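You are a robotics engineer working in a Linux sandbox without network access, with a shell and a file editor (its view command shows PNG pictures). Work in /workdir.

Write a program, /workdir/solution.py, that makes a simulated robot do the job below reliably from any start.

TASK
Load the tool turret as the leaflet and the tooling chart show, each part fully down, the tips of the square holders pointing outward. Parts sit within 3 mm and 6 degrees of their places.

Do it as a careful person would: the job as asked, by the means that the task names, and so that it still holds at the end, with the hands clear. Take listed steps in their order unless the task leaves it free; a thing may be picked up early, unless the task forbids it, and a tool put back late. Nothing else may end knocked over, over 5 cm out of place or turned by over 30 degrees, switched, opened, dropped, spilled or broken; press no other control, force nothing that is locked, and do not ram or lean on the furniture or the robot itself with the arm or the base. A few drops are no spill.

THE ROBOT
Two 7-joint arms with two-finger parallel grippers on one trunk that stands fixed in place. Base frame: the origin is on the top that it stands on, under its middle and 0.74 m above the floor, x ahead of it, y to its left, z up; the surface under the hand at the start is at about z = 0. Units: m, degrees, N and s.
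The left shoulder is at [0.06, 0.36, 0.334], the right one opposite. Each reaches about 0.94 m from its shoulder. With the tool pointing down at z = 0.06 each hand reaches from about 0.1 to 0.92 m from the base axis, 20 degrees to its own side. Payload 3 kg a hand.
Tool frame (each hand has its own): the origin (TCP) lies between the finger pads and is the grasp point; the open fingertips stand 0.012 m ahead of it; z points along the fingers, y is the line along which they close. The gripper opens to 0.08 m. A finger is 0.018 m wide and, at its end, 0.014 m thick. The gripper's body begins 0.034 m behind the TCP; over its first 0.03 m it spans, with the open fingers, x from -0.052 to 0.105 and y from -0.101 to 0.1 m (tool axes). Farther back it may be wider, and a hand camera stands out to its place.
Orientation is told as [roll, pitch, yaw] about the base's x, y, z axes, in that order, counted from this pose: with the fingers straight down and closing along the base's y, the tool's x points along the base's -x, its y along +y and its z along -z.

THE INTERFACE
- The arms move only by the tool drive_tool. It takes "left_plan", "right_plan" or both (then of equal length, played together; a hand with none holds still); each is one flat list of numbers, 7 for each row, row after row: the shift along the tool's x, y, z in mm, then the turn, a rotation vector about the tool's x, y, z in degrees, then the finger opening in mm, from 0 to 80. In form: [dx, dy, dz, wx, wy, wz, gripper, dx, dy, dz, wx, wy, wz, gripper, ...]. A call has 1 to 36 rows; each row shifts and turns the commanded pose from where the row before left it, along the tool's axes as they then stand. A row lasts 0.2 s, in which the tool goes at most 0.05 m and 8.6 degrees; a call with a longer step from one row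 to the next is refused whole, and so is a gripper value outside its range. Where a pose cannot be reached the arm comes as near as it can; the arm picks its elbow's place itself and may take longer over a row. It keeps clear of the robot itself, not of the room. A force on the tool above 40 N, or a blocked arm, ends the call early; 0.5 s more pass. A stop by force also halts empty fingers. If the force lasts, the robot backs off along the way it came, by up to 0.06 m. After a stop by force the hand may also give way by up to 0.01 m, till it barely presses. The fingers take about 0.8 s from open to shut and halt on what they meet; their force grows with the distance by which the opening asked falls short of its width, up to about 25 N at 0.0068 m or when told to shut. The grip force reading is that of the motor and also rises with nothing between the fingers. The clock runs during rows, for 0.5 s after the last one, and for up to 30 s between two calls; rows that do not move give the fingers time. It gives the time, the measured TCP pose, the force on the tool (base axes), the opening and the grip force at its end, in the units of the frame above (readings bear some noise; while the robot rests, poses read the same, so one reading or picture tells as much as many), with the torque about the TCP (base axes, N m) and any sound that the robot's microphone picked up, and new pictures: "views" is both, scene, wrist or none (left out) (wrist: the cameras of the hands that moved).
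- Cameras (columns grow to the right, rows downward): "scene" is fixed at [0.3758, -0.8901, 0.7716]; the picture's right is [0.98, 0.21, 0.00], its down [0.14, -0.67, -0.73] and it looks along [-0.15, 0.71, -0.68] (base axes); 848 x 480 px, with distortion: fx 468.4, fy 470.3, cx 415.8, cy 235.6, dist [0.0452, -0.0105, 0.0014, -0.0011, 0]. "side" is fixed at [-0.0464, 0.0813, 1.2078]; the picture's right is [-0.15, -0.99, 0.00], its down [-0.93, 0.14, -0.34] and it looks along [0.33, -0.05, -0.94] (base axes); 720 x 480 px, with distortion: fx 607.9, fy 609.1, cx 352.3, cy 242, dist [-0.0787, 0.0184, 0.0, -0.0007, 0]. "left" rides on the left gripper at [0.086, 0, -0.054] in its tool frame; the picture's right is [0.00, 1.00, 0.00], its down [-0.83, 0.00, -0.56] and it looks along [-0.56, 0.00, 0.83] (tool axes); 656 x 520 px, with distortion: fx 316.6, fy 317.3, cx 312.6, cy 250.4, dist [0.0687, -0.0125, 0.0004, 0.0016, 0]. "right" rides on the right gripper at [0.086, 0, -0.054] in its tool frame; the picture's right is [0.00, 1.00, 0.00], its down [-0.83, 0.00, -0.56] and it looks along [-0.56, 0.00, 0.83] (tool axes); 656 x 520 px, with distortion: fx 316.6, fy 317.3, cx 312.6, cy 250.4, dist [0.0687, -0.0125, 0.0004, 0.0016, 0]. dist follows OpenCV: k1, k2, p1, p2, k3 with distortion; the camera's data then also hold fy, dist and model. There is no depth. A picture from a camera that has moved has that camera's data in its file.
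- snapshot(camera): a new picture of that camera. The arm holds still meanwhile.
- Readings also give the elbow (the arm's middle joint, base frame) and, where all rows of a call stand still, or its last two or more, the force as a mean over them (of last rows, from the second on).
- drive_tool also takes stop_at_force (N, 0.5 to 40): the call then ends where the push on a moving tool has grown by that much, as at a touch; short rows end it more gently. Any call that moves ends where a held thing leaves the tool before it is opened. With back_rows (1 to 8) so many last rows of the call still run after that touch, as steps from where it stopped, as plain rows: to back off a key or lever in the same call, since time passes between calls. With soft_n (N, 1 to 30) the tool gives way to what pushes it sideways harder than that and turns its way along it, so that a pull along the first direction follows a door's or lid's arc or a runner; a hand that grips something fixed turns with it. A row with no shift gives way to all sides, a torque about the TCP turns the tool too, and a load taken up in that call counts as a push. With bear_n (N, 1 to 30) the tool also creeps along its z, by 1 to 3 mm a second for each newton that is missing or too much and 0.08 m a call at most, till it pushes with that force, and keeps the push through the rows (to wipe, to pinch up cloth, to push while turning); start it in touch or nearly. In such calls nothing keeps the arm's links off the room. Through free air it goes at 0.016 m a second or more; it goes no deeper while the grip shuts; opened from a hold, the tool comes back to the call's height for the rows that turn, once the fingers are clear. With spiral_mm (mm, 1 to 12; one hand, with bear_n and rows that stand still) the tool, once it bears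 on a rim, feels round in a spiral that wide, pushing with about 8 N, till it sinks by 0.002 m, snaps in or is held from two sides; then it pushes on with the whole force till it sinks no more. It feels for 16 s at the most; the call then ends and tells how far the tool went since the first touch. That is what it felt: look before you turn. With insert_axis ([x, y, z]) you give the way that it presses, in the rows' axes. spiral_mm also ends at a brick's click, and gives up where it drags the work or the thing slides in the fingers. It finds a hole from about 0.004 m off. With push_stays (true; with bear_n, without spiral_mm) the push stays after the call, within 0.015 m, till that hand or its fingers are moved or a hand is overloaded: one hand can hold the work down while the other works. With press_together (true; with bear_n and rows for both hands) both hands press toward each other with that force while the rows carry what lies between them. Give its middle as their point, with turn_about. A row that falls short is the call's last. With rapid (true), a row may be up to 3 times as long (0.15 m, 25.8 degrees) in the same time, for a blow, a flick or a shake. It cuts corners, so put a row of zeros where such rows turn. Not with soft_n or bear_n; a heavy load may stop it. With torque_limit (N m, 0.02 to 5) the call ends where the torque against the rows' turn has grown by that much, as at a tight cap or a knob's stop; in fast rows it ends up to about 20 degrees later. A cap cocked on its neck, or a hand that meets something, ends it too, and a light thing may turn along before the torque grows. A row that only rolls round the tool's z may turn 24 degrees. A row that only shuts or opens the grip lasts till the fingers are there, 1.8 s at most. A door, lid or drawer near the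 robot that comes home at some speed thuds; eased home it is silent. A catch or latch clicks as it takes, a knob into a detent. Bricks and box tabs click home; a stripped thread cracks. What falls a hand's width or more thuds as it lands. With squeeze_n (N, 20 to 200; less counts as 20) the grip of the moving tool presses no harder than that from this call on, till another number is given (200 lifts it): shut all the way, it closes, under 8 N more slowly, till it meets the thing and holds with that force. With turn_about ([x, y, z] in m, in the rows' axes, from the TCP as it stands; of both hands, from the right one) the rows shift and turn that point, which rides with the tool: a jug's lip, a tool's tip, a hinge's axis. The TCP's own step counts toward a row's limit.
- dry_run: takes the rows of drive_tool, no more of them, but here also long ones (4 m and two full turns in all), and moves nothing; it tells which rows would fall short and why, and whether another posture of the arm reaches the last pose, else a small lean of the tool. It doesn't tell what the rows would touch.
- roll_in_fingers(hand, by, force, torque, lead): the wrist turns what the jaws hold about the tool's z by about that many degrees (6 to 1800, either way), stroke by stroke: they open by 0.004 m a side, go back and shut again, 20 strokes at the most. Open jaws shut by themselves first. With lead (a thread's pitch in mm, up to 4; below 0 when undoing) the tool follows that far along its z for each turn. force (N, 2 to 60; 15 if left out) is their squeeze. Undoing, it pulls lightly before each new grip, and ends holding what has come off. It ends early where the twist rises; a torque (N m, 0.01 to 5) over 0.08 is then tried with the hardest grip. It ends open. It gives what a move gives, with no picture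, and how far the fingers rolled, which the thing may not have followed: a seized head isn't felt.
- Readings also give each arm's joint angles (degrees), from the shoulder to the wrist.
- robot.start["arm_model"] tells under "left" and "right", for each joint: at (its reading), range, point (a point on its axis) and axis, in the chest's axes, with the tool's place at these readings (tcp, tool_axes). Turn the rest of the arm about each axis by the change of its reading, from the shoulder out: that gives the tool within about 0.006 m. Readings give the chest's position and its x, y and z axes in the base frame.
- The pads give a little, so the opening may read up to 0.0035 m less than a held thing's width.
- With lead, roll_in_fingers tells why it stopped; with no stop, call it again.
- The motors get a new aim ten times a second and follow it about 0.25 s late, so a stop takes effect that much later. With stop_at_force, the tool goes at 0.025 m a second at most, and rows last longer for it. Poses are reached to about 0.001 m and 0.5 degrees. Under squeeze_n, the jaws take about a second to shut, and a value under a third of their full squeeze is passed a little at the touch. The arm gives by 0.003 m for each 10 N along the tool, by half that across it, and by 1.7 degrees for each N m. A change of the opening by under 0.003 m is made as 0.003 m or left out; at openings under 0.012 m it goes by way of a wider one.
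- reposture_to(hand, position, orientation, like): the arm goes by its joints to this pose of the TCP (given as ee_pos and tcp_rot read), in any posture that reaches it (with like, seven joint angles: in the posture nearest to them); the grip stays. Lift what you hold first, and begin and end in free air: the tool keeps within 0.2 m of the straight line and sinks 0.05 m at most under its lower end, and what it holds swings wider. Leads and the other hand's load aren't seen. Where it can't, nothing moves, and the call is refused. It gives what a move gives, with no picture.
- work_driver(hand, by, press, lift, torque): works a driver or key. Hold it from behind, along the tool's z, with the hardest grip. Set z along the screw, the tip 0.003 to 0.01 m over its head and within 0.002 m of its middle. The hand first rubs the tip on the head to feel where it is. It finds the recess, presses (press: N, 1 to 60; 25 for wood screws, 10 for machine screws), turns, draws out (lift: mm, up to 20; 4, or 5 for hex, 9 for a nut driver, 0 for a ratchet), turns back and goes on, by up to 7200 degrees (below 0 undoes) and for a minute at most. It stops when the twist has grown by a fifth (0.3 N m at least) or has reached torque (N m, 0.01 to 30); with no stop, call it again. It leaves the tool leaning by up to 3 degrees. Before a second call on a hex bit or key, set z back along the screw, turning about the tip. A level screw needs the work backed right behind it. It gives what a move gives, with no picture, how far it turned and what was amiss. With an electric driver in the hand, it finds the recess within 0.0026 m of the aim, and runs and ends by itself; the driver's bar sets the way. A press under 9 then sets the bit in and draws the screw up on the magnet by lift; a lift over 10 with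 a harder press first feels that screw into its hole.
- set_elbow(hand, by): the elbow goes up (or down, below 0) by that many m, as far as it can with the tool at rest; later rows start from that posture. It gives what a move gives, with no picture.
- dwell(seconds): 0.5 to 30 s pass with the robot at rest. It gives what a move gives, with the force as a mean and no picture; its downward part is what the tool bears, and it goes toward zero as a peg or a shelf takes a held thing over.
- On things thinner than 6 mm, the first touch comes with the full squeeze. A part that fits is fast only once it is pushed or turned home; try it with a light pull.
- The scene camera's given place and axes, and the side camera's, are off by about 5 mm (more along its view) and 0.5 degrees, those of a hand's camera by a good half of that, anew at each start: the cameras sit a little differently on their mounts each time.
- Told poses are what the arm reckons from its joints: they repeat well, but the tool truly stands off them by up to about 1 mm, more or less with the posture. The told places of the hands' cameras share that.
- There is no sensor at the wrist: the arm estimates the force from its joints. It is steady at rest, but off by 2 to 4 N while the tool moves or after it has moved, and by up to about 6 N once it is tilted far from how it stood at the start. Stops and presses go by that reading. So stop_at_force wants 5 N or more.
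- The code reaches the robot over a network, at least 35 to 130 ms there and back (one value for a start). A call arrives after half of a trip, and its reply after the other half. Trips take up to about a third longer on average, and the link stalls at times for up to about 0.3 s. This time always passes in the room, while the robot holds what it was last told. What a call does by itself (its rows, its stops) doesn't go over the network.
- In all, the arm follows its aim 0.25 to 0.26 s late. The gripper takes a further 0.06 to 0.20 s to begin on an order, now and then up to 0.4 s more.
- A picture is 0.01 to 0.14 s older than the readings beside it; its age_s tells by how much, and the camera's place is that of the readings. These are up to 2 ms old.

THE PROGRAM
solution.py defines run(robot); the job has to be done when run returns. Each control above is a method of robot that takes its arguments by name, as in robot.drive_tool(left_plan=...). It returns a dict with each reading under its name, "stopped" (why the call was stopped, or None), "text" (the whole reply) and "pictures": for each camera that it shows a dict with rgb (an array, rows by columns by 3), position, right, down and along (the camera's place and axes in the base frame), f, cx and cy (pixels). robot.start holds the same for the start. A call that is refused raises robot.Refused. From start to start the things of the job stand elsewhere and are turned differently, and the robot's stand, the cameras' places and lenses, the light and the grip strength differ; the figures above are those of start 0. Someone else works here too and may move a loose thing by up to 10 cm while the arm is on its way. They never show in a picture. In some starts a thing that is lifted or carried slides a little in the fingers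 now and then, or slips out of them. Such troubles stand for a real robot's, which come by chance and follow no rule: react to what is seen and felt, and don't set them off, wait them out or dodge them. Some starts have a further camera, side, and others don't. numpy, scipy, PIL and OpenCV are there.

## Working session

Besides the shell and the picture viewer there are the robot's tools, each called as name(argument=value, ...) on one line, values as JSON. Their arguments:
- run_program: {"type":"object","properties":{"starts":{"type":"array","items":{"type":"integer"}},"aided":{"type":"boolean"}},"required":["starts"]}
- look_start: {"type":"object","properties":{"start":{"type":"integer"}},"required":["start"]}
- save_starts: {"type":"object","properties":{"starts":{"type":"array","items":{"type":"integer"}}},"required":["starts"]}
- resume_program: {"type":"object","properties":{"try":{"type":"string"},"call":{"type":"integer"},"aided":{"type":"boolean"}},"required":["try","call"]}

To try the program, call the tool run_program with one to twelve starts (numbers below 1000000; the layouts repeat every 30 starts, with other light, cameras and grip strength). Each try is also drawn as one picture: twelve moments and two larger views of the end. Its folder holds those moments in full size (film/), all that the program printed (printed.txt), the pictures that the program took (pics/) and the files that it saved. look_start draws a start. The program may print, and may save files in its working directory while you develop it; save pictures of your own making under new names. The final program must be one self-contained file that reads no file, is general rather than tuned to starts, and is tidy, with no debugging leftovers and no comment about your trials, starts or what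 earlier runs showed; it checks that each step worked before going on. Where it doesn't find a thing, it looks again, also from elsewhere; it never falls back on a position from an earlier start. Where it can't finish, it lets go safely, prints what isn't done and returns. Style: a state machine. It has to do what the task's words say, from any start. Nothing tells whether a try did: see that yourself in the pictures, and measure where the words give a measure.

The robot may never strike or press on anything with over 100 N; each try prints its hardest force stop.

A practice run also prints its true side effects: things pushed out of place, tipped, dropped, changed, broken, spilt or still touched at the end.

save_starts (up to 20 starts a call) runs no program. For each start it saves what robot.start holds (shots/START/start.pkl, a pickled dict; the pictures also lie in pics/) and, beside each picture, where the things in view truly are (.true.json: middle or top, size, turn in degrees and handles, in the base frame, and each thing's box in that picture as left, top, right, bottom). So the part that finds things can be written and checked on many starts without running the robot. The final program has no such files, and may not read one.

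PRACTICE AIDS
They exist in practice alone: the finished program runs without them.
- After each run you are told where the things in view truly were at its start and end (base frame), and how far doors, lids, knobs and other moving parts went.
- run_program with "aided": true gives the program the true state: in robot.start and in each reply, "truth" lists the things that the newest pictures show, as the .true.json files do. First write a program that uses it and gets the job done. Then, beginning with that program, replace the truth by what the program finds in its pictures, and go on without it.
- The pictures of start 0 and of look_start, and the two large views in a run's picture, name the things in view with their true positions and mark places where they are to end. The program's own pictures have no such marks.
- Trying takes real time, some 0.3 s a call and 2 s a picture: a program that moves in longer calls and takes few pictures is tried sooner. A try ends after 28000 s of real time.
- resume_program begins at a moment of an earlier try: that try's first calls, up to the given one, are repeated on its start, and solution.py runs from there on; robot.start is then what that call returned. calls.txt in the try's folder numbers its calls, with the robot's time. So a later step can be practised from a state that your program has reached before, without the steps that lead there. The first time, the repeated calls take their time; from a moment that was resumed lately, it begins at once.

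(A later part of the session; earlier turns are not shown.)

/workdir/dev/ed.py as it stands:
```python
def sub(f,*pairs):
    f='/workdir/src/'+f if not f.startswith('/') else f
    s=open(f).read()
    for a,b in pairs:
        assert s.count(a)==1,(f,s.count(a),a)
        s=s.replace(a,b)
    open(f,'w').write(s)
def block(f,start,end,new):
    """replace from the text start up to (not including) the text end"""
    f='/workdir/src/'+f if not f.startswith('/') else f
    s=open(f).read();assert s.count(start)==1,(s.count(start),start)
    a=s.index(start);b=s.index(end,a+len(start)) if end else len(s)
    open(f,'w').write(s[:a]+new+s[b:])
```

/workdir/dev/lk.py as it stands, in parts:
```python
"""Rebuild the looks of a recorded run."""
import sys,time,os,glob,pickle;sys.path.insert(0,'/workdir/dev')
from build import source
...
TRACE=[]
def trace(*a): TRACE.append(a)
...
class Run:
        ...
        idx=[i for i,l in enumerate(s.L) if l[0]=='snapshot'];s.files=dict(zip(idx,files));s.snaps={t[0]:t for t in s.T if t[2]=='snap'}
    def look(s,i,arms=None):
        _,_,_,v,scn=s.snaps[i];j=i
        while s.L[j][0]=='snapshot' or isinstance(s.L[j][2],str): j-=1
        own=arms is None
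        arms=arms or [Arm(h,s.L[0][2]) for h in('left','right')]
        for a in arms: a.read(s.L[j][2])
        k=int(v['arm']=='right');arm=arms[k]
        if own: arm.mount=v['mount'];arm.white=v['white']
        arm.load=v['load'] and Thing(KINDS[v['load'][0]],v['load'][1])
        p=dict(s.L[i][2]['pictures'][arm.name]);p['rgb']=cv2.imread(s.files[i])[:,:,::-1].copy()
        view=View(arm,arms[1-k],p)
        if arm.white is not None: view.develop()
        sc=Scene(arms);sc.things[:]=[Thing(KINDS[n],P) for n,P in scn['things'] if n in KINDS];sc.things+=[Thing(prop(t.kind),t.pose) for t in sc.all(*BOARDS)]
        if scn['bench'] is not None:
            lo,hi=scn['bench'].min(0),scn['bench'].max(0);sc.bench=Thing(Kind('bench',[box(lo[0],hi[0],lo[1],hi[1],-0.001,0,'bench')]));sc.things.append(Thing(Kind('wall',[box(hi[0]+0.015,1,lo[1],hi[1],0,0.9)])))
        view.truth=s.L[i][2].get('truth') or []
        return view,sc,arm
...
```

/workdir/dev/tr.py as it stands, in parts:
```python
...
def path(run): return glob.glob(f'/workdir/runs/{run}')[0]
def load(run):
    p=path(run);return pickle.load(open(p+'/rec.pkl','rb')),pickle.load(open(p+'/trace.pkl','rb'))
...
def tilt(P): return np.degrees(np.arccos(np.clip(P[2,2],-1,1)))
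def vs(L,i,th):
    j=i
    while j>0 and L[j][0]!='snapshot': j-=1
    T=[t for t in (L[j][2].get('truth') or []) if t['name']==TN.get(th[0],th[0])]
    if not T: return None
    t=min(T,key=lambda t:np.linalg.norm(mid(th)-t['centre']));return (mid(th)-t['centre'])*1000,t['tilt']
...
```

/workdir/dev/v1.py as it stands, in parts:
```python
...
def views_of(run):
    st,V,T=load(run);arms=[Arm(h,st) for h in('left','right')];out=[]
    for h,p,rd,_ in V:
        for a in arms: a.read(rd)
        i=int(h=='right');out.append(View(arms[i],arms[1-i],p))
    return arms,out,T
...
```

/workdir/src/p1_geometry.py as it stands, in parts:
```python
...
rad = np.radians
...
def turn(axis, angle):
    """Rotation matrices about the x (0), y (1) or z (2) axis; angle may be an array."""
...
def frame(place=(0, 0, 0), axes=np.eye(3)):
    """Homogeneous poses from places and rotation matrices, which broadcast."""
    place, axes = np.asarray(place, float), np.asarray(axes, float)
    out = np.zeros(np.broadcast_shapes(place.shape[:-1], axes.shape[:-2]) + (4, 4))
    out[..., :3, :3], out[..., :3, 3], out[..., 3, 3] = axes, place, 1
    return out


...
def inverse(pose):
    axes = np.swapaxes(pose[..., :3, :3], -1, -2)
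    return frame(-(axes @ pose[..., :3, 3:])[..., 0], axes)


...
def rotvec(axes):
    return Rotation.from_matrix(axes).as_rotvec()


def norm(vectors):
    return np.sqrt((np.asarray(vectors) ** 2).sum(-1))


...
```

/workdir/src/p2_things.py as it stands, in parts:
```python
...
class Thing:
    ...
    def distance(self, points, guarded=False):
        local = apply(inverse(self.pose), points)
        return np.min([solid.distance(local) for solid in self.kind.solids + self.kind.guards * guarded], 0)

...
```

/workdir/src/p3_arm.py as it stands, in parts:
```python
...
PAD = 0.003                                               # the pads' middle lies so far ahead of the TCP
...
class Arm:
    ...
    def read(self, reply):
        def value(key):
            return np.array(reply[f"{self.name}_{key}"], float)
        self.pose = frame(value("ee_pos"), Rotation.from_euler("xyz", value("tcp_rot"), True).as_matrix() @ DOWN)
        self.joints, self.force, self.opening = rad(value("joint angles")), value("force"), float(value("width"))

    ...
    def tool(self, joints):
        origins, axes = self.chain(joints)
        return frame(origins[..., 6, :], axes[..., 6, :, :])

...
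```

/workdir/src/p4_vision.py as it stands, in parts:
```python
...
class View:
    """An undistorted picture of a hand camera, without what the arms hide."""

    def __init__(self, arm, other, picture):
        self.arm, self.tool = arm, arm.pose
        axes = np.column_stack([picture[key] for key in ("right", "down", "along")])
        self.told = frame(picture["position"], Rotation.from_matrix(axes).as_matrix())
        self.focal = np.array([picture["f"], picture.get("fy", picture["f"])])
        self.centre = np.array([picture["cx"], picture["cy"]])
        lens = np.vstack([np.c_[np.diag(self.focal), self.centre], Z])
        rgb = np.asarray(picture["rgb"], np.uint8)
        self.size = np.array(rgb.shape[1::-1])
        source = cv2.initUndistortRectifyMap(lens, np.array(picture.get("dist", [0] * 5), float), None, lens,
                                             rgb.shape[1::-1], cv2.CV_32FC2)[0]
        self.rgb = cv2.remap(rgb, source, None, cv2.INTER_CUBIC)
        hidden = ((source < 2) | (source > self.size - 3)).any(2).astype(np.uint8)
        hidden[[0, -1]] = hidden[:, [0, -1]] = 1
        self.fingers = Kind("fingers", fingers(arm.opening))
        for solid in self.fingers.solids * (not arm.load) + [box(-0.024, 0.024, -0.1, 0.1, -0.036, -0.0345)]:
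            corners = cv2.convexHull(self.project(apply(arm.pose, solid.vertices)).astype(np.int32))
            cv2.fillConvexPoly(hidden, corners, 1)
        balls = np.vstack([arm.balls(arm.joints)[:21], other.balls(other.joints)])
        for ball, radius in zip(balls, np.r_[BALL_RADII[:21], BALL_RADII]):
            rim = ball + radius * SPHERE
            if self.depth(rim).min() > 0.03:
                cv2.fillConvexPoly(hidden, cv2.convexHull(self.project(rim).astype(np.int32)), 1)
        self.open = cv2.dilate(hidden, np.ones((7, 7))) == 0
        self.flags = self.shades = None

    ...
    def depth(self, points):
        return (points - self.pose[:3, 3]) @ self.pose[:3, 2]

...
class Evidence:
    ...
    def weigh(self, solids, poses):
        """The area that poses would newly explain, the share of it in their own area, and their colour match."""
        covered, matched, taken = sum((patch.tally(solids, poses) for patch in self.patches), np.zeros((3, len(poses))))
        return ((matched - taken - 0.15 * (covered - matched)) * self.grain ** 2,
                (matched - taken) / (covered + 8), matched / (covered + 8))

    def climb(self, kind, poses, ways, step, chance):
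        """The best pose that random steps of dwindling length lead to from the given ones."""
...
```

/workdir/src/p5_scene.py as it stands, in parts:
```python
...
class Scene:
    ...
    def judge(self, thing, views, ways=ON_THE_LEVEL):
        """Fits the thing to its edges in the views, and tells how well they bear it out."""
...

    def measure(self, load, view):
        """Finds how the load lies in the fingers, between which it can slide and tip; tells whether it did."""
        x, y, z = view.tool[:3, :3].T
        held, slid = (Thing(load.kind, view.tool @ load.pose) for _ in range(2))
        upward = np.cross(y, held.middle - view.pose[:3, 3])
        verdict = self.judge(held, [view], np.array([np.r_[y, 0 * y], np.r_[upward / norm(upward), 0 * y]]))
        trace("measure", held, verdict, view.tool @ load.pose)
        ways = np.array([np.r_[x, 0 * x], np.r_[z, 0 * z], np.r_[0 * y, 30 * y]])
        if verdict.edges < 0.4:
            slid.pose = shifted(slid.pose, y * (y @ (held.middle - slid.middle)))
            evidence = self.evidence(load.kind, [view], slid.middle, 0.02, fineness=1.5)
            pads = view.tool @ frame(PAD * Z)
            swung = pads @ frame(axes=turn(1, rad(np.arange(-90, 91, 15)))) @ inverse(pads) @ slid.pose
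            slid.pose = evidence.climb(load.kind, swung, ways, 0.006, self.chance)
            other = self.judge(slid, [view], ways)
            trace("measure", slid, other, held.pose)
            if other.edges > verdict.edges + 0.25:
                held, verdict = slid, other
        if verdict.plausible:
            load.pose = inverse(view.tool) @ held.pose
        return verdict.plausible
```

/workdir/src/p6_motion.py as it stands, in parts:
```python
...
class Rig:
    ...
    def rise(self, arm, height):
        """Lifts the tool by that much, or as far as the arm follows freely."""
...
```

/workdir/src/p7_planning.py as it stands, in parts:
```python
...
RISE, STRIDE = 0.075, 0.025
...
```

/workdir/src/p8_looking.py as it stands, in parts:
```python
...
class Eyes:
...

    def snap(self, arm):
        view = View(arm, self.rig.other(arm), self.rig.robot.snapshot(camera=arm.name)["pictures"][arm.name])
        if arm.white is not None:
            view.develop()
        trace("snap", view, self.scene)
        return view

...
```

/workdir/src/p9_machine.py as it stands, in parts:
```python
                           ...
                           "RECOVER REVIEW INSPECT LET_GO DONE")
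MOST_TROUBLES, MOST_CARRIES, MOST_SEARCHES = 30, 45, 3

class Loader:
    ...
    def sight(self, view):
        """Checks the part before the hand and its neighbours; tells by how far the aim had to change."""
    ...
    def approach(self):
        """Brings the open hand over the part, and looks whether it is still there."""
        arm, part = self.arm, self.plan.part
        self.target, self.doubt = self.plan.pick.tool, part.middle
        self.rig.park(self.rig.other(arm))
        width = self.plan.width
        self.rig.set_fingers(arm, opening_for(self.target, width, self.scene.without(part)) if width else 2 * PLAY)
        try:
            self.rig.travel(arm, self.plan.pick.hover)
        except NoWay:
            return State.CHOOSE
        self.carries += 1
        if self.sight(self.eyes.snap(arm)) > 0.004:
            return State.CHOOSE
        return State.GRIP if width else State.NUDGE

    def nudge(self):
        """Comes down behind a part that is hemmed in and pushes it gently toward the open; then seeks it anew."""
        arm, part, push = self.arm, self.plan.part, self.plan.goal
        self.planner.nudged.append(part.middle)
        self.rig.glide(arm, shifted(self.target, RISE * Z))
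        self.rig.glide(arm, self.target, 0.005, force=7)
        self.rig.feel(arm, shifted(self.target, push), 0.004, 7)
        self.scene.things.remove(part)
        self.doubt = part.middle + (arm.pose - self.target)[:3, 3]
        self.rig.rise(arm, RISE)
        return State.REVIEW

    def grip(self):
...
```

View /workdir/view/a.png

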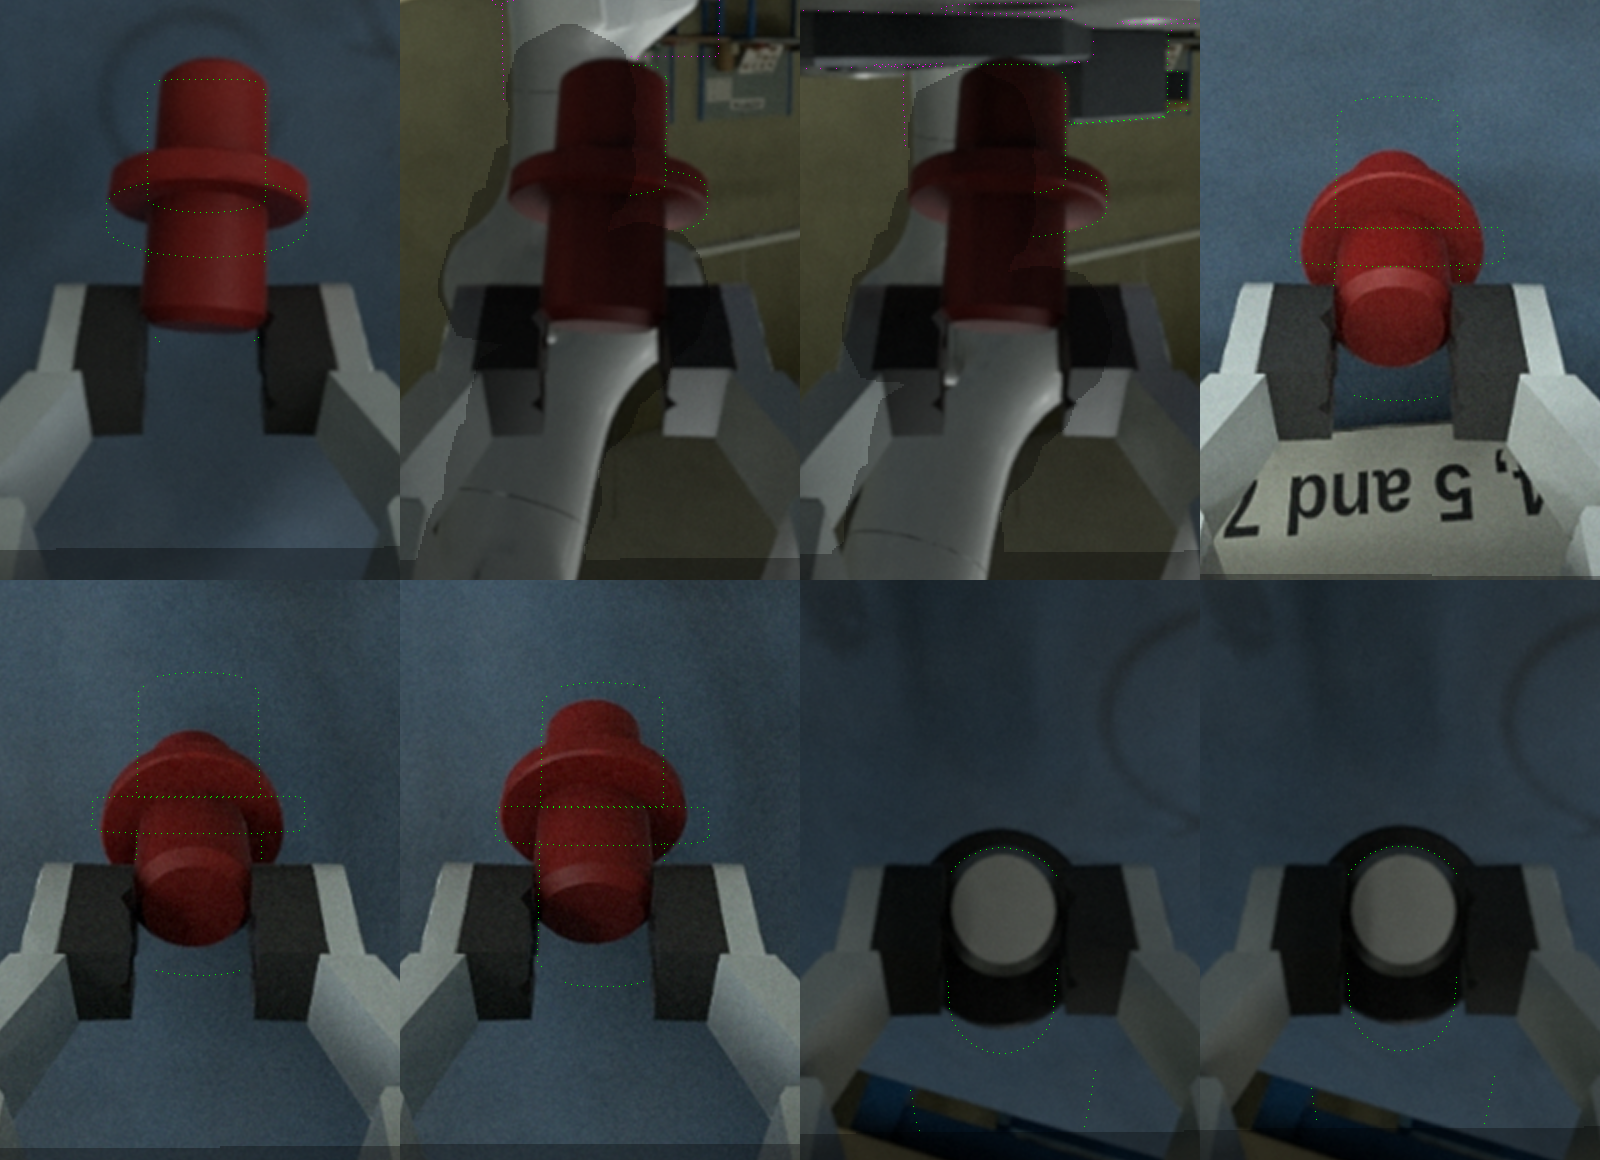

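```bash
cd /workdir; cat > /tmp/e.py <<'E'
import sys;sys.path.insert(0,'/workdir/dev')
from ed import *
sub('p4_vision.py',
('''    """An undistorted picture of a hand camera, without what the arms hide."""

    def __init__(self, arm, other, picture):
''','''    """An undistorted picture of a hand camera, without what the arms hide of things as far off as `reach`."""

    def __init__(self, arm, other, picture, reach):
'''),
("if self.depth(rim).min() > 0.03:","if 0.03 < self.depth(rim).min() < reach:"))
sub('p8_looking.py',
("def snap(self, arm):","def snap(self, arm, reach=np.inf):"),
("""["pictures"][arm.name])""","""["pictures"][arm.name], reach)"""),
('trace("snap", view, self.scene)','trace("snap", view, self.scene, reach)'))
block('p5_scene.py','    def measure(self, load, view):',None,'''    def measure(self, load, view):
        """Finds how the load lies in the fingers, between which it can slide and swing; tells how surely."""
        kind, (x, y, z) = load.kind, view.tool[:3, :3].T
        held, pads = Thing(kind, view.tool @ load.pose), view.tool @ frame(PAD * Z)
        upward = np.cross(y, held.middle - view.pose[:3, 3])
        verdict = self.judge(held, [view], np.array([np.r_[y, 0 * y], np.r_[upward / norm(upward), 0 * y]]))
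        trace("measure", held, verdict, view.tool @ load.pose)
        if verdict.edges < 0.6:
            ways = np.array([np.r_[x, 0 * x], np.r_[z, 0 * z], np.r_[0 * y, 30 * y]])
            evidence = self.evidence(kind, [view], held.middle, kind.size)
            swings = pads @ frame(axes=turn(1, rad(np.arange(-100, 101, 10)))) @ inverse(pads) @ held.pose
            poses = np.array([evidence.climb(kind, starts, 0.5 * ways, 0.008, self.chance) for starts in np.split(swings, 7)])
            gains = evidence.weigh(kind.solids, poses)[0]
            best = verdict.edges + 0.17
            for swung in (Thing(kind, pose) for pose in poses[gains > 0.75 * gains.max()]):
                other = self.judge(swung, [view], ways)
                trace("swung", swung, other)
                if other.edges > best and other.match > verdict.match - 0.05 and swung.distance(pads[None, :3, 3])[0] < 0.008:
                    held, verdict, best = swung, other, other.edges
            trace("measure", held, verdict, view.tool @ load.pose)
        if verdict.plausible:
            load.pose = inverse(view.tool) @ held.pose
        return verdict
''')
s=open('/workdir/src/p9_machine.py').read()
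s=s.replace("if self.sight(self.eyes.snap(arm)) > 0.004","if self.sight(self.eyes.snap(arm, BELOW)) > 0.004")
s=s.replace("""        self.rig.rise(arm, RISE)
        view = self.eyes.snap(arm)
        if self.plan.job:""","""        self.rig.rise(arm, RISE)
        view = self.eyes.snap(arm, BELOW)
        if self.plan.job:""")
s=s.replace("self.eyes.snap(arm)","self.eyes.snap(arm, IN_HAND)")
s=s.replace("MOST_TROUBLES, MOST_CARRIES","IN_HAND, BELOW = 0.13, 0.22                               # how far a part is from the camera\nMOST_TROUBLES, MOST_CARRIES",1)
open('/workdir/src/p9_machine.py','w').write(s)
sub('/workdir/dev/lk.py',
("def look(s,i,arms=None):","def look(s,i,arms=None,reach=None):"),
("_,_,_,v,scn=s.snaps[i];j=i","_,_,_,v,scn,*rr=s.snaps[i];j=i;reach=reach or (rr[0] if rr else 0.13 if v['load'] else np.inf)"),
("view=View(arm,arms[1-k],p)","view=View(arm,arms[1-k],p,reach)"))
sub('/workdir/dev/v1.py',("View(arms[i],arms[1-i],p)","View(arms[i],arms[1-i],p,np.inf)"))
E
python /tmp/e.py; cd dev; cat > mt.py <<'E'
"""replay the in-hand measurements of runs: mt.py RUN... ; prints those that are off or were changed"""
from lk import *
def one(r,i,verbose=False):
    v,sc,arm=r.look(i);load=arm.load;before=v.tool@load.pose;TRACE.clear();t=time.time()
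    verdict=sc.measure(load,v);P=v.tool@load.pose
    a,b=TRM.vs(r.L,i,(load.kind.name,before)),TRM.vs(r.L,i,(load.kind.name,P))
    if b is None: return None
    def bad(P,x): return norm(x[0])>3.5 or min(abs(TRM.tilt(P)-x[1]),abs(180-TRM.tilt(P)-x[1]))>4
    swung=norm(rotvec(P[:3,:3]@before[:3,:3].T))>0.001
    if bad(P,b) or swung or verbose:
        print(os.path.basename(r.p),i,load.kind.name,'BAD' if bad(P,b) else 'ok ','was',np.round(a[0],1),f'{TRM.tilt(before):.0f}','now',np.round(b[0],1),f'{TRM.tilt(P):.0f}/{b[1]}',np.array(TRACE[0][2][2:]),np.array(verdict[2:]),flush=True)
    if verbose:
        for x in TRACE:
            if x[0]=='swung': print('    ',np.round(TRM.vs(r.L,i,(load.kind.name,x[1].pose))[0],1),f'{TRM.tilt(x[1].pose):.0f}',np.array(x[2][1:]))
    return TRACE[0][2].edges,time.time()-t
if __name__=='__main__':
    if sys.argv[-1].isdigit():
        r=Run(sys.argv[1])
        for i in sys.argv[2:]: one(r,int(i),True)
    else:
      for run in sys.argv[1:]:
        r=Run(run);R=np.array([x for i,s in r.snaps.items() if s[3]['load'] for x in [one(r,i)] if x])
        print(run,len(R),'edges<0.6: %.2f'%(R[:,0]<0.6).mean(),'time %.1f'%R[:,1].sum(),flush=True)
E
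export OMP_NUM_THREADS=1 OPENBLAS_NUM_THREADS=1; python mt.py 022_start143 221 231 234 338 341 362 492 495 779 ; python mt.py 022_start142 205
```

```text
022_start143 221 red stopper BAD was [-1.3  2.1  0.7] 100 now [ 0.8 -0.5  0.4] 100/70 [0.9  0.42] [0.9  0.42]
     [ 0.7 -0.4 -0.2] 73 [0.91 0.94 0.52]
     [ 0.8 -0.4 -0.6] 73 [0.93 0.95 0.52]
     [ 1.4 -1.  -0. ] 99 [0.88 0.92 0.4 ]
     [ 1.  -0.6 -0. ] 102 [0.87 0.9  0.43]
     [-2.   2.3  5.6] 145 [0.64 0.79 0.31]
022_start143 231 red stopper BAD was [ 0.  -0.2 -0.2] 0 now [-0.3 -0.  -1.3] 0/30 [0.84 0.39] [0.84 0.39]
     [-1.4  2.  -0.7] 27 [0.27 0.91 0.52]
     [-1.4  2.  -0.7] 27 [0.27 0.91 0.52]
     [-0.9  1.1 -0.2] 15 [0.25 0.88 0.39]
     [-0.8  0.9 -1.4] 5 [0.21 0.85 0.41]
022_start143 234 red stopper BAD was [-0.3  0.1 -0.4] 0 now [-0.6  0.  -0.7] 0/30 [0.85 0.4 ] [0.85 0.4 ]
     [-1.1  0.9 -1. ] 27 [0.33 0.88 0.56]
     [-1.1  0.9 -1. ] 27 [0.33 0.87 0.56]
     [-2.5  3.3 -0.9] 11 [0.38 0.91 0.44]
     [-0.7  0.2 -1.6] 5 [0.28 0.83 0.41]
022_start143 338 red stopper BAD was [-7.8  0.3 17.3] 70 now [-4.3  1.1 15.1] 149/13 [0.63 0.21] [0.87 0.43]
     [-3.4  1.  10.1] 0 [0.7  0.82 0.4 ]
     [-3.7  1.  11.6] 11 [0.57 0.75 0.39]
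     [ 2.6  0.9 -6.1] 18 [0.92 0.93 0.5 ]
     [ 3.1  0.9 -7.6] 18 [0.93 0.94 0.5 ]
     [-1.8  1.  11.7] 127 [0.7  0.82 0.4 ]
     [-4.3  1.1 15.1] 149 [0.79 0.87 0.43]
     [-4.3  1.1 15.1] 149 [0.79 0.87 0.43]
022_start143 341 red stopper BAD was [ 0.8  1.7 18.1] 90 now [ 2.2 -1.3 15.2] 8/33 [0.6 0.3] [0.82 0.5 ]
     [ 2.2 -1.1 15.2] 173 [0.71 0.83 0.48]
     [  2.2  -1.4 -10.2] 144 [0.9  0.92 0.42]
     [ 2.2 -1.6 18.8] 167 [0.51 0.73 0.43]
     [2.2 3.5 7.9] 117 [0.46 0.7  0.38]
     [ 2.2 -3.2  9.4] 18 [0.83 0.89 0.45]
     [ 2.2 -1.3 15.2] 8 [0.7  0.82 0.5 ]
     [ 2.2 -1.3 15.2] 8 [0.7  0.82 0.5 ]
022_start143 362 red stopper BAD was [ 1.1 -2.6 15.6] 90 now [ 1.  -0.8 -4.6] 118/47 [0.69 0.26] [0.91 0.48]
     [ 1.1 -3.9 13.4] 147 [0.66 0.8  0.46]
     [ 1.  -0.5 -4.6] 129 [0.91 0.93 0.43]
     [ 1.  -0.5 -4.6] 129 [0.91 0.93 0.43]
     [ 1.  -0.8 -4.6] 118 [0.86 0.91 0.48]
     [ 1.1 -3.   8. ] 41 [0.78 0.86 0.45]
     [ 1.1 -2.9 16.2] 19 [0.61 0.77 0.39]
     [ 1.1 -3.3 14.6] 2 [0.71 0.83 0.43]
022_start143 492 round holder BAD was [-3.8  4.  14.5] 90 now [ 0.6  2.8 -2.9] 114/120 [0.55 0.34] [0.96 0.57]
     [ -8.8 -11.8  32.5] 16 [-0.07  0.43  0.46]
     [-11.6 -18.9  43. ] 25 [0.42 0.84 0.27]
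     [ 0.6  2.9 -2.9] 114 [0.93 0.95 0.57]
     [ 0.6  2.8 -2.9] 114 [0.93 0.96 0.57]
     [-0.1  1.  -0.2] 132 [0.77 0.81 0.5 ]
022_start143 495 round holder ok  was [-3.9  3.8 15.2] 90 now [ 0.5 -0.   0.2] 121/121 [0.54 0.33] [0.92 0.76]
     [ -9.3 -13.8  36.1] 18 [0.01 0.49 0.38]
     [ -9.2 -14.5  35.6] 16 [-0.09  0.41  0.48]
     [ 0.9  1.4 -1.5] 115 [0.9  0.92 0.63]
     [ 0.5 -0.   0.2] 121 [0.86 0.92 0.76]
     [0.3 0.  0.7] 132 [0.76 0.83 0.49]
022_start143 779 red stopper BAD was [-2.6  0.7  4.3] 90 now [-3.1  1.3  2.2] 90/98 [0.86 0.56] [0.86 0.56]
     [-0.9  0.7  1.3] 87 [0.23 0.9  0.65]
     [-0.8  0.7  1.2] 87 [0.23 0.91 0.66]
     [ 2.4 -0.3  0.1] 80 [0.25 0.93 0.7 ]
022_start142 205 round holder ok  was [-17.7 -16.3  -3. ] 0 now [-0.7 -0.6  0.8] 53/53 [0.92 0.39] [0.97 0.85]
     [-0.7 -0.6  0.9] 53 [0.43 0.97 0.85]
     [-0.7 -0.6  0.9] 53 [0.43 0.97 0.85]
     [-0.7 -0.6  0.8] 53 [0.43 0.97 0.85]
```

```bash
cd /workdir; wc -l src/*.py; cat src/p0_head.py src/p1_geometry.py src/p2_things.py
```

```text
    19 src/p0_head.py
   160 src/p1_geometry.py
   202 src/p2_things.py
   149 src/p3_arm.py
   290 src/p4_vision.py
   394 src/p5_scene.py
   189 src/p6_motion.py
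   330 src/p7_planning.py
    53 src/p8_looking.py
   294 src/p9_machine.py
  2080 total
"""Load the tool turret as the leaflet and the tooling chart show.

The hand cameras survey the bench and are calibrated on the turret. A state machine then takes
the leaflet's steps in order: it plans a carry, looks closely, grips, measures the part in the
fingers, sets it down, and checks the result. Lengths are in metres, angles in radians.
"""
import contextlib
import enum
import functools
import itertools
from collections import Counter, defaultdict, namedtuple

import cv2
import numpy as np
from scipy import ndimage
from scipy.optimize import linear_sum_assignment
from scipy.sparse.csgraph import dijkstra
from scipy.spatial.transform import Rotation


# ---------------------------------------------------------------------------------- geometry

X, Y, Z = np.eye(3)
rad = np.radians
SPHERE = np.array([way / np.linalg.norm(way) for way in itertools.product((-1, 0, 1), repeat=3) if any(way)])


def turn(axis, angle):
    """Rotation matrices about the x (0), y (1) or z (2) axis; angle may be an array."""
    angle = np.asarray(angle, float)
    i, j = (axis + 1) % 3, (axis + 2) % 3
    out = np.zeros(angle.shape + (3, 3))
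    out[..., axis, axis] = 1
    out[..., i, i] = out[..., j, j] = np.cos(angle)
    out[..., j, i] = np.sin(angle)
    out[..., i, j] = -out[..., j, i]
    return out


def frame(place=(0, 0, 0), axes=np.eye(3)):
    """Homogeneous poses from places and rotation matrices, which broadcast."""
    place, axes = np.asarray(place, float), np.asarray(axes, float)
    out = np.zeros(np.broadcast_shapes(place.shape[:-1], axes.shape[:-2]) + (4, 4))
    out[..., :3, :3], out[..., :3, 3], out[..., 3, 3] = axes, place, 1
    return out


def spun(angle):
    return frame(axes=turn(2, angle))


def inverse(pose):
    axes = np.swapaxes(pose[..., :3, :3], -1, -2)
    return frame(-(axes @ pose[..., :3, 3:])[..., 0], axes)


def apply(pose, points):
    return points @ np.swapaxes(pose[..., :3, :3], -1, -2) + pose[..., None, :3, 3]


def shifted(pose, by):
    return frame(by) @ pose


def twist(six):
    """The poses given by a shift and a rotation vector."""
    six = np.asarray(six, float)
    axes = Rotation.from_rotvec(six[..., 3:].reshape(-1, 3)).as_matrix()
    return frame(six[..., :3], axes.reshape(six.shape[:-1] + (3, 3)))


def rotvec(axes):
    return Rotation.from_matrix(axes).as_rotvec()


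def norm(vectors):
    return np.sqrt((np.asarray(vectors) ** 2).sum(-1))


def angle_between(a, b):
    return np.arccos(np.clip(np.dot(a, b) / norm(a) / norm(b), -1, 1))


def between(start, end, count):
    """count poses on the straight way from start (left out) to end."""
    share = np.arange(1, count + 1)[:, None] / count
    swing = Rotation.from_rotvec(share * rotvec(start[:3, :3].T @ end[:3, :3])).as_matrix()
    return frame(start[:3, 3] + share * (end[:3, 3] - start[:3, 3]), start[:3, :3] @ swing)


def circle(radius, count=32, phase=0.0):
    angles = phase + np.arange(count) * 2 * np.pi / count
    return radius * np.c_[np.cos(angles), np.sin(angles)]


def oblong(x0, x1, y0, y1, cut=0.0):
    """Corners of a rectangle, anticlockwise, with the corners cut off by so much."""
    if not cut:
        return np.array([(x1, y0), (x1, y1), (x0, y1), (x0, y0)])
    return np.array([(x1, y0 + cut), (x1, y1 - cut), (x1 - cut, y1), (x0 + cut, y1),
                     (x0, y1 - cut), (x0, y0 + cut), (x0 + cut, y0), (x1 - cut, y0)])


def at_height(corners, z):
    return np.c_[corners, np.full(len(corners), z)]


class Solid:
    """A cylinder (section: a radius) or a convex prism (section: corners) in its own frame."""

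    def __init__(self, section, low, high, colour="any", bevels=(0.0, 0.0), pose=np.eye(4), taper=1):
        self.round = np.isscalar(section)
        self.corners = circle(section, 48) if self.round else np.asarray(section, float)
        self.radius = norm(self.corners).max()
        self.low, self.high, self.colour = low, high, colour
        self.pose, self.inward = pose, inverse(pose)
        sides = np.roll(self.corners, -1, 0) - self.corners
        self.normals = np.c_[sides[:, 1], -sides[:, 0]] / norm(sides)[:, None]
        self.offsets = (self.normals * self.corners).sum(1)
        rings = []
        for z, bevel, way in zip((low, high), bevels, (1, -taper)):
            rings.append(at_height(self.corners, z + way * bevel))
            if bevel:
                rings.append(at_height(self.corners * (1 - bevel / self.offsets.min()), z))
        self.vertices = apply(pose, np.vstack(rings))
        self.middle = (self.vertices.min(0) + self.vertices.max(0)) / 2

    def surface(self, spacing):
        """Points all over the surface."""
        def steps(a, b):
            return np.linspace(a, b, int(np.ceil(norm(np.atleast_1d(b - a)) / spacing)) + 1)
        if self.round:
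            rim = circle(self.radius, max(8, int(2 * np.pi * self.radius / spacing)))
        else:
            rim = np.vstack([steps(a, b)[:-1] for a, b in zip(self.corners, np.roll(self.corners, -1, 0))])
        grid = np.array(list(itertools.product(*map(steps, rim.min(0), rim.max(0)))))
        grid = grid[self.sideways(grid) < -spacing / 3]
        layers = [at_height(rim, z) for z in steps(self.low, self.high)]
        return apply(self.pose, np.vstack(layers + [at_height(grid, self.low), at_height(grid, self.high)]))

    def sideways(self, points):
        if self.round:
            return np.hypot(points[..., 0], points[..., 1]) - self.radius
        return functools.reduce(np.maximum, (points[..., 0] * nx + points[..., 1] * ny - offset
                                             for (nx, ny), offset in zip(self.normals, self.offsets)))

    def distance(self, points):
        points = apply(self.inward, points)
        side = self.sideways(points)
        end = np.maximum(self.low - points[..., 2], points[..., 2] - self.high)
        return np.where((side > 0) & (end > 0), np.hypot(side, end), np.maximum(side, end))

    def entry(self, cameras, rays, grown=0.0):
        """The depth at which each ray (3, n) of cameras at these poses meets the solid, else inf."""
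        cameras = (self.inward @ cameras).astype(np.float32)
        ox, oy, oz = np.moveaxis(cameras[..., :3, 3:], -2, 0)
        rx, ry, rz = np.moveaxis(cameras[..., :3, :3], -2, 0) @ rays + 1e-9
        ends = [(float(z) - oz) / rz for z in (self.low - grown, self.high + grown)]
        near, far = np.minimum(*ends), np.maximum(*ends)
        if self.round:
            a, b = rx * rx + ry * ry, ox * rx + oy * ry
            root = np.sqrt(np.maximum(b * b - a * (ox * ox + oy * oy - float(self.radius + grown) ** 2), 0))
            near, far = np.maximum(near, (-b - root) / a), np.minimum(far, (root - b) / a)
        else:
            for (nx, ny), offset in zip(self.normals.tolist(), self.offsets.tolist()):
                rate = rx * nx + ry * ny + 3e-13
                reach = (offset + grown - ox * nx - oy * ny) / rate
                near = np.maximum(near, reach * (rate < 0))
                far = np.minimum(far, np.where(rate > 0, reach, np.inf))
        return np.where((near < far) & (near > 0) & (self.high - self.low > -2 * grown), near, np.inf)


def box(x0, x1, y0, y1, low, high, colour="any"):
    return Solid(oblong(x0, x1, y0, y1), low, high, colour)


def profile_xz(corners, half_width, colour="any"):
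    """A prism whose section lies in the x-z plane."""
    return Solid(corners, -half_width, half_width, colour, pose=frame(axes=turn(0, np.pi / 2)))


# ---------------------------------------------------------------------- the things of the job

Socket = namedtuple("Socket", "x y top floor radius")
Hold = namedtuple("Hold", "width heights offsets ways", defaults=((0.0, 0.0045, 0.008), (np.eye(3),)))
CROSSWISE, ENDWISE = turn(2, np.pi / 2), turn(0, np.pi / 2)   # the fingers close along the part's x or z, not its y


class Kind:
    """The shape of a sort of thing. Its z axis points up when it stands, from its foot at 0.

    key is the solid that shows best, faces are flat shapes on the solids, lying gives tilt and spin
    of the other ways in which it can rest, and guards are zones that the robot will not enter.
    """

    def __init__(self, name, solids, key=0, faces=(), sockets=(), holds=(), lying=(), guards=()):
        self.name, self.solids, self.faces, self.sockets, self.holds = name, solids, list(faces), sockets, holds
        self.symmetric = all(solid.round for solid in solids)
        self.rests = [turn(1, rad(tilt)) @ turn(2, rad(spin)) for tilt, spin in [(0, 0), *lying]]
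        self.vertices = np.vstack([solid.vertices for solid in solids + self.faces])
        self.length = self.vertices[:, 2].max()
        self.middle = Z * self.length / 2
        self.end_for_end = frame(Z * self.length, turn(0, np.pi))
        self.size = norm(self.vertices - self.middle).max()
        self.shank, self.key, self.guards = solids[0], solids[key], list(guards)

    def surface(self):
        return np.vstack([solid.surface(0.008) for solid in self.solids])

    def resting(self, xy, axes, level=0.0):
        """Poses with the key solid over xy and the lowest point at that level."""
        place = -(axes @ self.key.middle)
        place[..., :2] += xy
        place[..., 2] = level - (axes[..., 2, :] @ self.vertices.T).min(-1)
        return frame(place, axes)


def face(section, z, colour, xy=(0, 0)):
    return Solid(section, z, z + 0.0002, colour, pose=frame((*xy, 0)))


def shank(length, colour="steel bench dark", radius=0.01):
    return Solid(radius, 0, length, colour, (0.001, 0))


ROUND = Kind("round holder", [shank(0.032), Solid(0.0195, 0.032, 0.068, "black dark", (0.001, 0.001))], 1,
             faces=[face(0.0188, 0.0679, "black sheen"), face(0.0108, 0.068, "dark")],
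             sockets=[Socket(0, 0, 0.068, 0.04, 0.0108)],
             holds=[Hold(0.039, (0.054, 0.06, 0.046, 0.038)), Hold(0.02, (0.012, 0.004)), Hold(0.068, (0.034,), ways=[ENDWISE])],
             lying=[(90, 0), (180, 0)])
SQUARE = Kind("square holder",
              [shank(0.032), Solid(oblong(-0.02, 0.02, -0.02, 0.02, 0.0015), 0.032, 0.062, "grey black dark", (0.001, 0.001)),
               box(0.02, 0.04, -0.006, 0.006, 0.047, 0.059, "black dark"),
               Solid([(0.034, -0.005), (0.04, -0.005), (0.044, 0.005), (0.034, 0.005)], 0.059, 0.062, "gold")], 1,
              faces=[face(oblong(-0.019, 0.019, -0.019, 0.019), 0.062, "grey")]
              + [face(0.004, 0.064, "black", (x, 0)) for x in (-0.009, 0.009)],
              holds=[Hold(0.04, (0.049, 0.055, 0.06), (0.0, 0.008)), Hold(0.04, (0.037, 0.047, 0.056), (0.016, 0.019, 0.022), [CROSSWISE]),
                     Hold(0.012, (0.053, 0.059), (0.032,)), Hold(0.02, (0.012,), (0.0,), [np.eye(3), CROSSWISE]),
                     Hold(0.064, (0.032,), (0.0,), [ENDWISE])],
              lying=[(90, 90), (90, 180), (90, 270), (180, 0)])
STOPPER = Kind("red stopper", [Solid(0.01, 0, 0.02, "red", (0.0018, 0)), Solid(0.017, 0.02, 0.025, "red", (0.0006, 0.0006)),
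                               Solid(0.01, 0.025, 0.044, "red", (0, 0.0018))], 1,
               holds=[Hold(0.02, (0.037, 0.04, 0.043)), Hold(0.02, (0.008, 0.005, 0.002)), Hold(0.044, (0.022,), ways=[ENDWISE])],
               lying=[(70, 0), (90, 0), (180, 0)])
SLEEVE = Kind("sleeve", [shank(0.026, "gold"), Solid(0.014, 0.026, 0.038, "gold", (0.0005, 0.001))], 1,
              faces=[face(0.0068, 0.038, "brown")], sockets=[Socket(0, 0, 0.038, -0.002, 0.0068)],
              holds=[Hold(0.028, (0.0375, 0.041, 0.033)), Hold(0.02, (0.008, 0.002)), Hold(0.038, (0.019,), ways=[ENDWISE])],
              lying=[(81, 0), (180, 0)])
STOP = Kind("stock stop", [shank(0.046), Solid(0.016, 0.046, 0.068, "blue", (0.0005, 0.003))], 1,
            holds=[Hold(0.032, (0.056, 0.062, 0.05)), Hold(0.02, (0.028, 0.014, 0.004)), Hold(0.068, (0.034,), ways=[ENDWISE])],
            lying=[(83, 0), (180, 0)])
DRILL = Kind("twist drill", [Solid(0.006, 0, 0.116, "black", (0.001, 0.003))],
             holds=[Hold(0.012, (0.091, 0.1, 0.075, 0.055, 0.108, 0.032, 0.01))], lying=[(90, 0)])
REAMER = Kind("reamer", [shank(0.06, "steel cream", 0.006), Solid(0.0065, 0.06, 0.09, "steel black")],
              holds=[Hold(0.013, (0.066, 0.076, 0.085)), Hold(0.012, (0.045, 0.025, 0.007))], lying=[(90, 0)])
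BORING_BAR = Kind("boring bar", [Solid(0.01, 0, 0.052, "steel cream", (0.001, 0.003), taper=3),
                                 Solid(0.007, 0.052, 0.08, "steel"), Solid(0.007, 0.08, 0.088, "gold"),
                                 Solid(0.007, 0.088, 0.092, "steel", (0, 0.0015))],
                  holds=[Hold(0.014, (0.068, 0.078, 0.086)), Hold(0.02, (0.038, 0.022, 0.007))], lying=[(90, 0)])

# A stopper looks the same either way up, but for its flange, which lies half a millimetre toward the knob.
PIN = Kind("stopper's pin", [Solid(0.01, 0, 0.044, "red", (0.0018, 0.0018))],
           faces=[face(*ring, "red") for ring in ((0.0082, -0.0002), (0.01, 0.0017), (0.01, 0.0421), (0.0082, 0.044))])
FLANGE = Kind("stopper's flange", [Solid(0.017, 0.0195, 0.0245, "red", (0.0006, 0.0006))])

# A square holder looks the same from four sides, but for its tip.
BLOCK, TIP = Kind("square holder's block", SQUARE.solids[:2]), Kind("square holder's tip", SQUARE.solids[2:])

# The leaflet's steps 2 to 5 with the chart's stations, numbered anticlockwise from the arrow.
STEPS = [[(SQUARE, 1), (SQUARE, 6), (STOPPER, 3), (STOPPER, 8)],
         [(ROUND, 2), (ROUND, 4), (ROUND, 5), (ROUND, 7)],
         [(SLEEVE, 2), (SLEEVE, 5)],
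         [(STOP, 7), (BORING_BAR, 4), (REAMER, 5), (DRILL, 2)]]
JOBS = [job for step in STEPS for job in step]
PARTS = Counter(kind for kind, _ in JOBS)

DECK, HUB = 0.056, 0.066
STATIONS = circle(0.086, 8, np.pi)


def octagon(across):
    return circle(across / 2 / np.cos(np.pi / 8), 8, np.pi / 8)


TURRET = Kind("turret", [Solid(octagon(0.228), 0, DECK, "metal dark"), Solid(octagon(0.132), DECK, HUB, "metal"),
                         box(-0.013, 0.013, -0.135, 0.135, 0, 0.008, "blue")],
              faces=[face(0.011, DECK, "black grey", xy) for xy in STATIONS]
              + [face(oblong(-0.009, 0.009, -0.009, 0.009), HUB, "paper", xy) for xy in circle(0.053, 8)]
              + [face([(-0.043, 0.0), (-0.032, -0.008), (-0.032, 0.008)], HUB, "gold")],
              sockets=[Socket(x, y, DECK, 0.018, 0.0108) for x, y in STATIONS])


def stand(name, length, width, height, holes):
    top = oblong(-length / 2, length / 2, -width / 2, width / 2, 0.004)
    return Kind(name, [Solid(top, 0, height, "cream brown")],
                faces=[face(top, height - 0.0001, "cream")] + [face(r, height, "brown black", (x, y)) for x, y, r in holes],
                sockets=[Socket(x, y, height, 0.004, r) for x, y, r in holes])


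def board(name, width):
    return Kind(name, [profile_xz([(-0.097, 0.002), (-0.093, 0), (0.058, 0.262), (0.054, 0.265)], width / 2, "paper metal")])


def prop(board):
    """What holds a board up from behind."""
    return Kind("prop", [profile_xz([(-0.09, 0), (0.1, 0), (0.062, 0.26)], board.key.high - 0.002)])


HOLDER_STAND = stand("holder stand", 0.132, 0.132, 0.038,
                     [(x, y, 0.011) for x in (-0.038, 0.038) for y in (-0.038, 0.038)])
TOOL_STAND = stand("tool stand", 0.162, 0.052, 0.032, [(-0.055, 0, 0.011), (0, 0, 0.007), (0.055, 0, 0.011)])
LEAFLET, CHART = BOARDS = board("leaflet", 0.42), board("tooling chart", 0.34)
FURNITURE = Counter({TURRET: 1, LEAFLET: 1, CHART: 1, HOLDER_STAND: 2, TOOL_STAND: 2})
MAST = Kind("camera mast", [Solid(0.052, 0, 0.08), box(-0.115, 0.078, -0.034, 0.034, 0.07, 0.105),
                            Solid(0.028, 0, 0.9, pose=frame((0, 0, 0.1), turn(1, rad(-11))))])
FOOT = Kind("arm's foot", [Solid(0.073, 0, 0.06, "metal"), Solid(0.064, 0.06, 0.15, "metal"),
                           Solid(oblong(-0.157, 0.025, -0.097, 0.097, 0.01), 0, 0.022, "metal"),
                           Solid(oblong(-0.13, 0.03, -0.088, 0.088, 0.025), 0.022, 0.11, "metal")],
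            guards=[Solid(0.094, 0, 0.17)])


class Thing:
    """A thing at a pose in the base frame."""

    def __init__(self, kind, pose=np.eye(4)):
        self.kind, self.pose = kind, pose

    @property
    def middle(self):
        return self.pose[:3, :3] @ self.kind.middle + self.pose[:3, 3]

    @property
    def axis(self):
        return self.pose[:3, 2]

    def distance(self, points, guarded=False):
        local = apply(inverse(self.pose), points)
        return np.min([solid.distance(local) for solid in self.kind.solids + self.kind.guards * guarded], 0)

    def seat(self, socket, kind):
        """The pose of a part of that kind when it is fully down in the socket."""
        wide = [solid.low for solid in kind.solids if solid.radius > socket.radius]
        depth = min([socket.top - socket.floor] + wide)
        return self.pose @ frame((socket.x, socket.y, socket.top - depth))


def loaded(turret, placed):
    """For each job of the leaflet, its part: the one in `placed`, or else one as it is to sit."""
    parts, hosts = {}, {}
    for kind, station in JOBS:
        if station in hosts:
            pose = hosts[station].seat(hosts[station].kind.sockets[0], kind)
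        else:
            socket = TURRET.sockets[station - 1]
            pose = turret.seat(socket, kind) @ spun(np.arctan2(socket.y, socket.x))
        parts[kind, station] = hosts[station] = placed.get((kind, station)) or Thing(kind, pose)
    return parts


def sits(part, pose):
    """Whether the part is at the pose, with a margin to what the task allows."""
    offset = inverse(pose) @ part.pose
    angle = angle_between(offset[:3, 2], Z) if part.kind.symmetric else norm(rotvec(offset[:3, :3]))
    return norm(apply(offset, part.kind.middle[None])[0] - part.kind.middle) < 0.0025 and angle < rad(4.5)


def fits(kind, socket):
    return 0 < socket.radius - kind.shank.radius < 0.002


def clearance(things, points, radii=0.0, enough=0.05):
    """The least gap, at most `enough`, from each set of balls (sets, balls, 3) to things and bench."""
    gaps = np.minimum((points[..., 2] - radii).min(-1), enough)
    low, high = points.min(-2), points.max(-2)
    for thing in things:
        corners = apply(thing.pose, np.vstack([solid.vertices for solid in thing.kind.solids + thing.kind.guards]))
        near = norm(np.maximum(np.maximum(low - corners.max(0), corners.min(0) - high), 0)) < enough + np.max(radii)
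        if near.any():
            gaps[near] = np.minimum(gaps[near], (thing.distance(points[near], True) - radii).min(-1))
    return gaps
```

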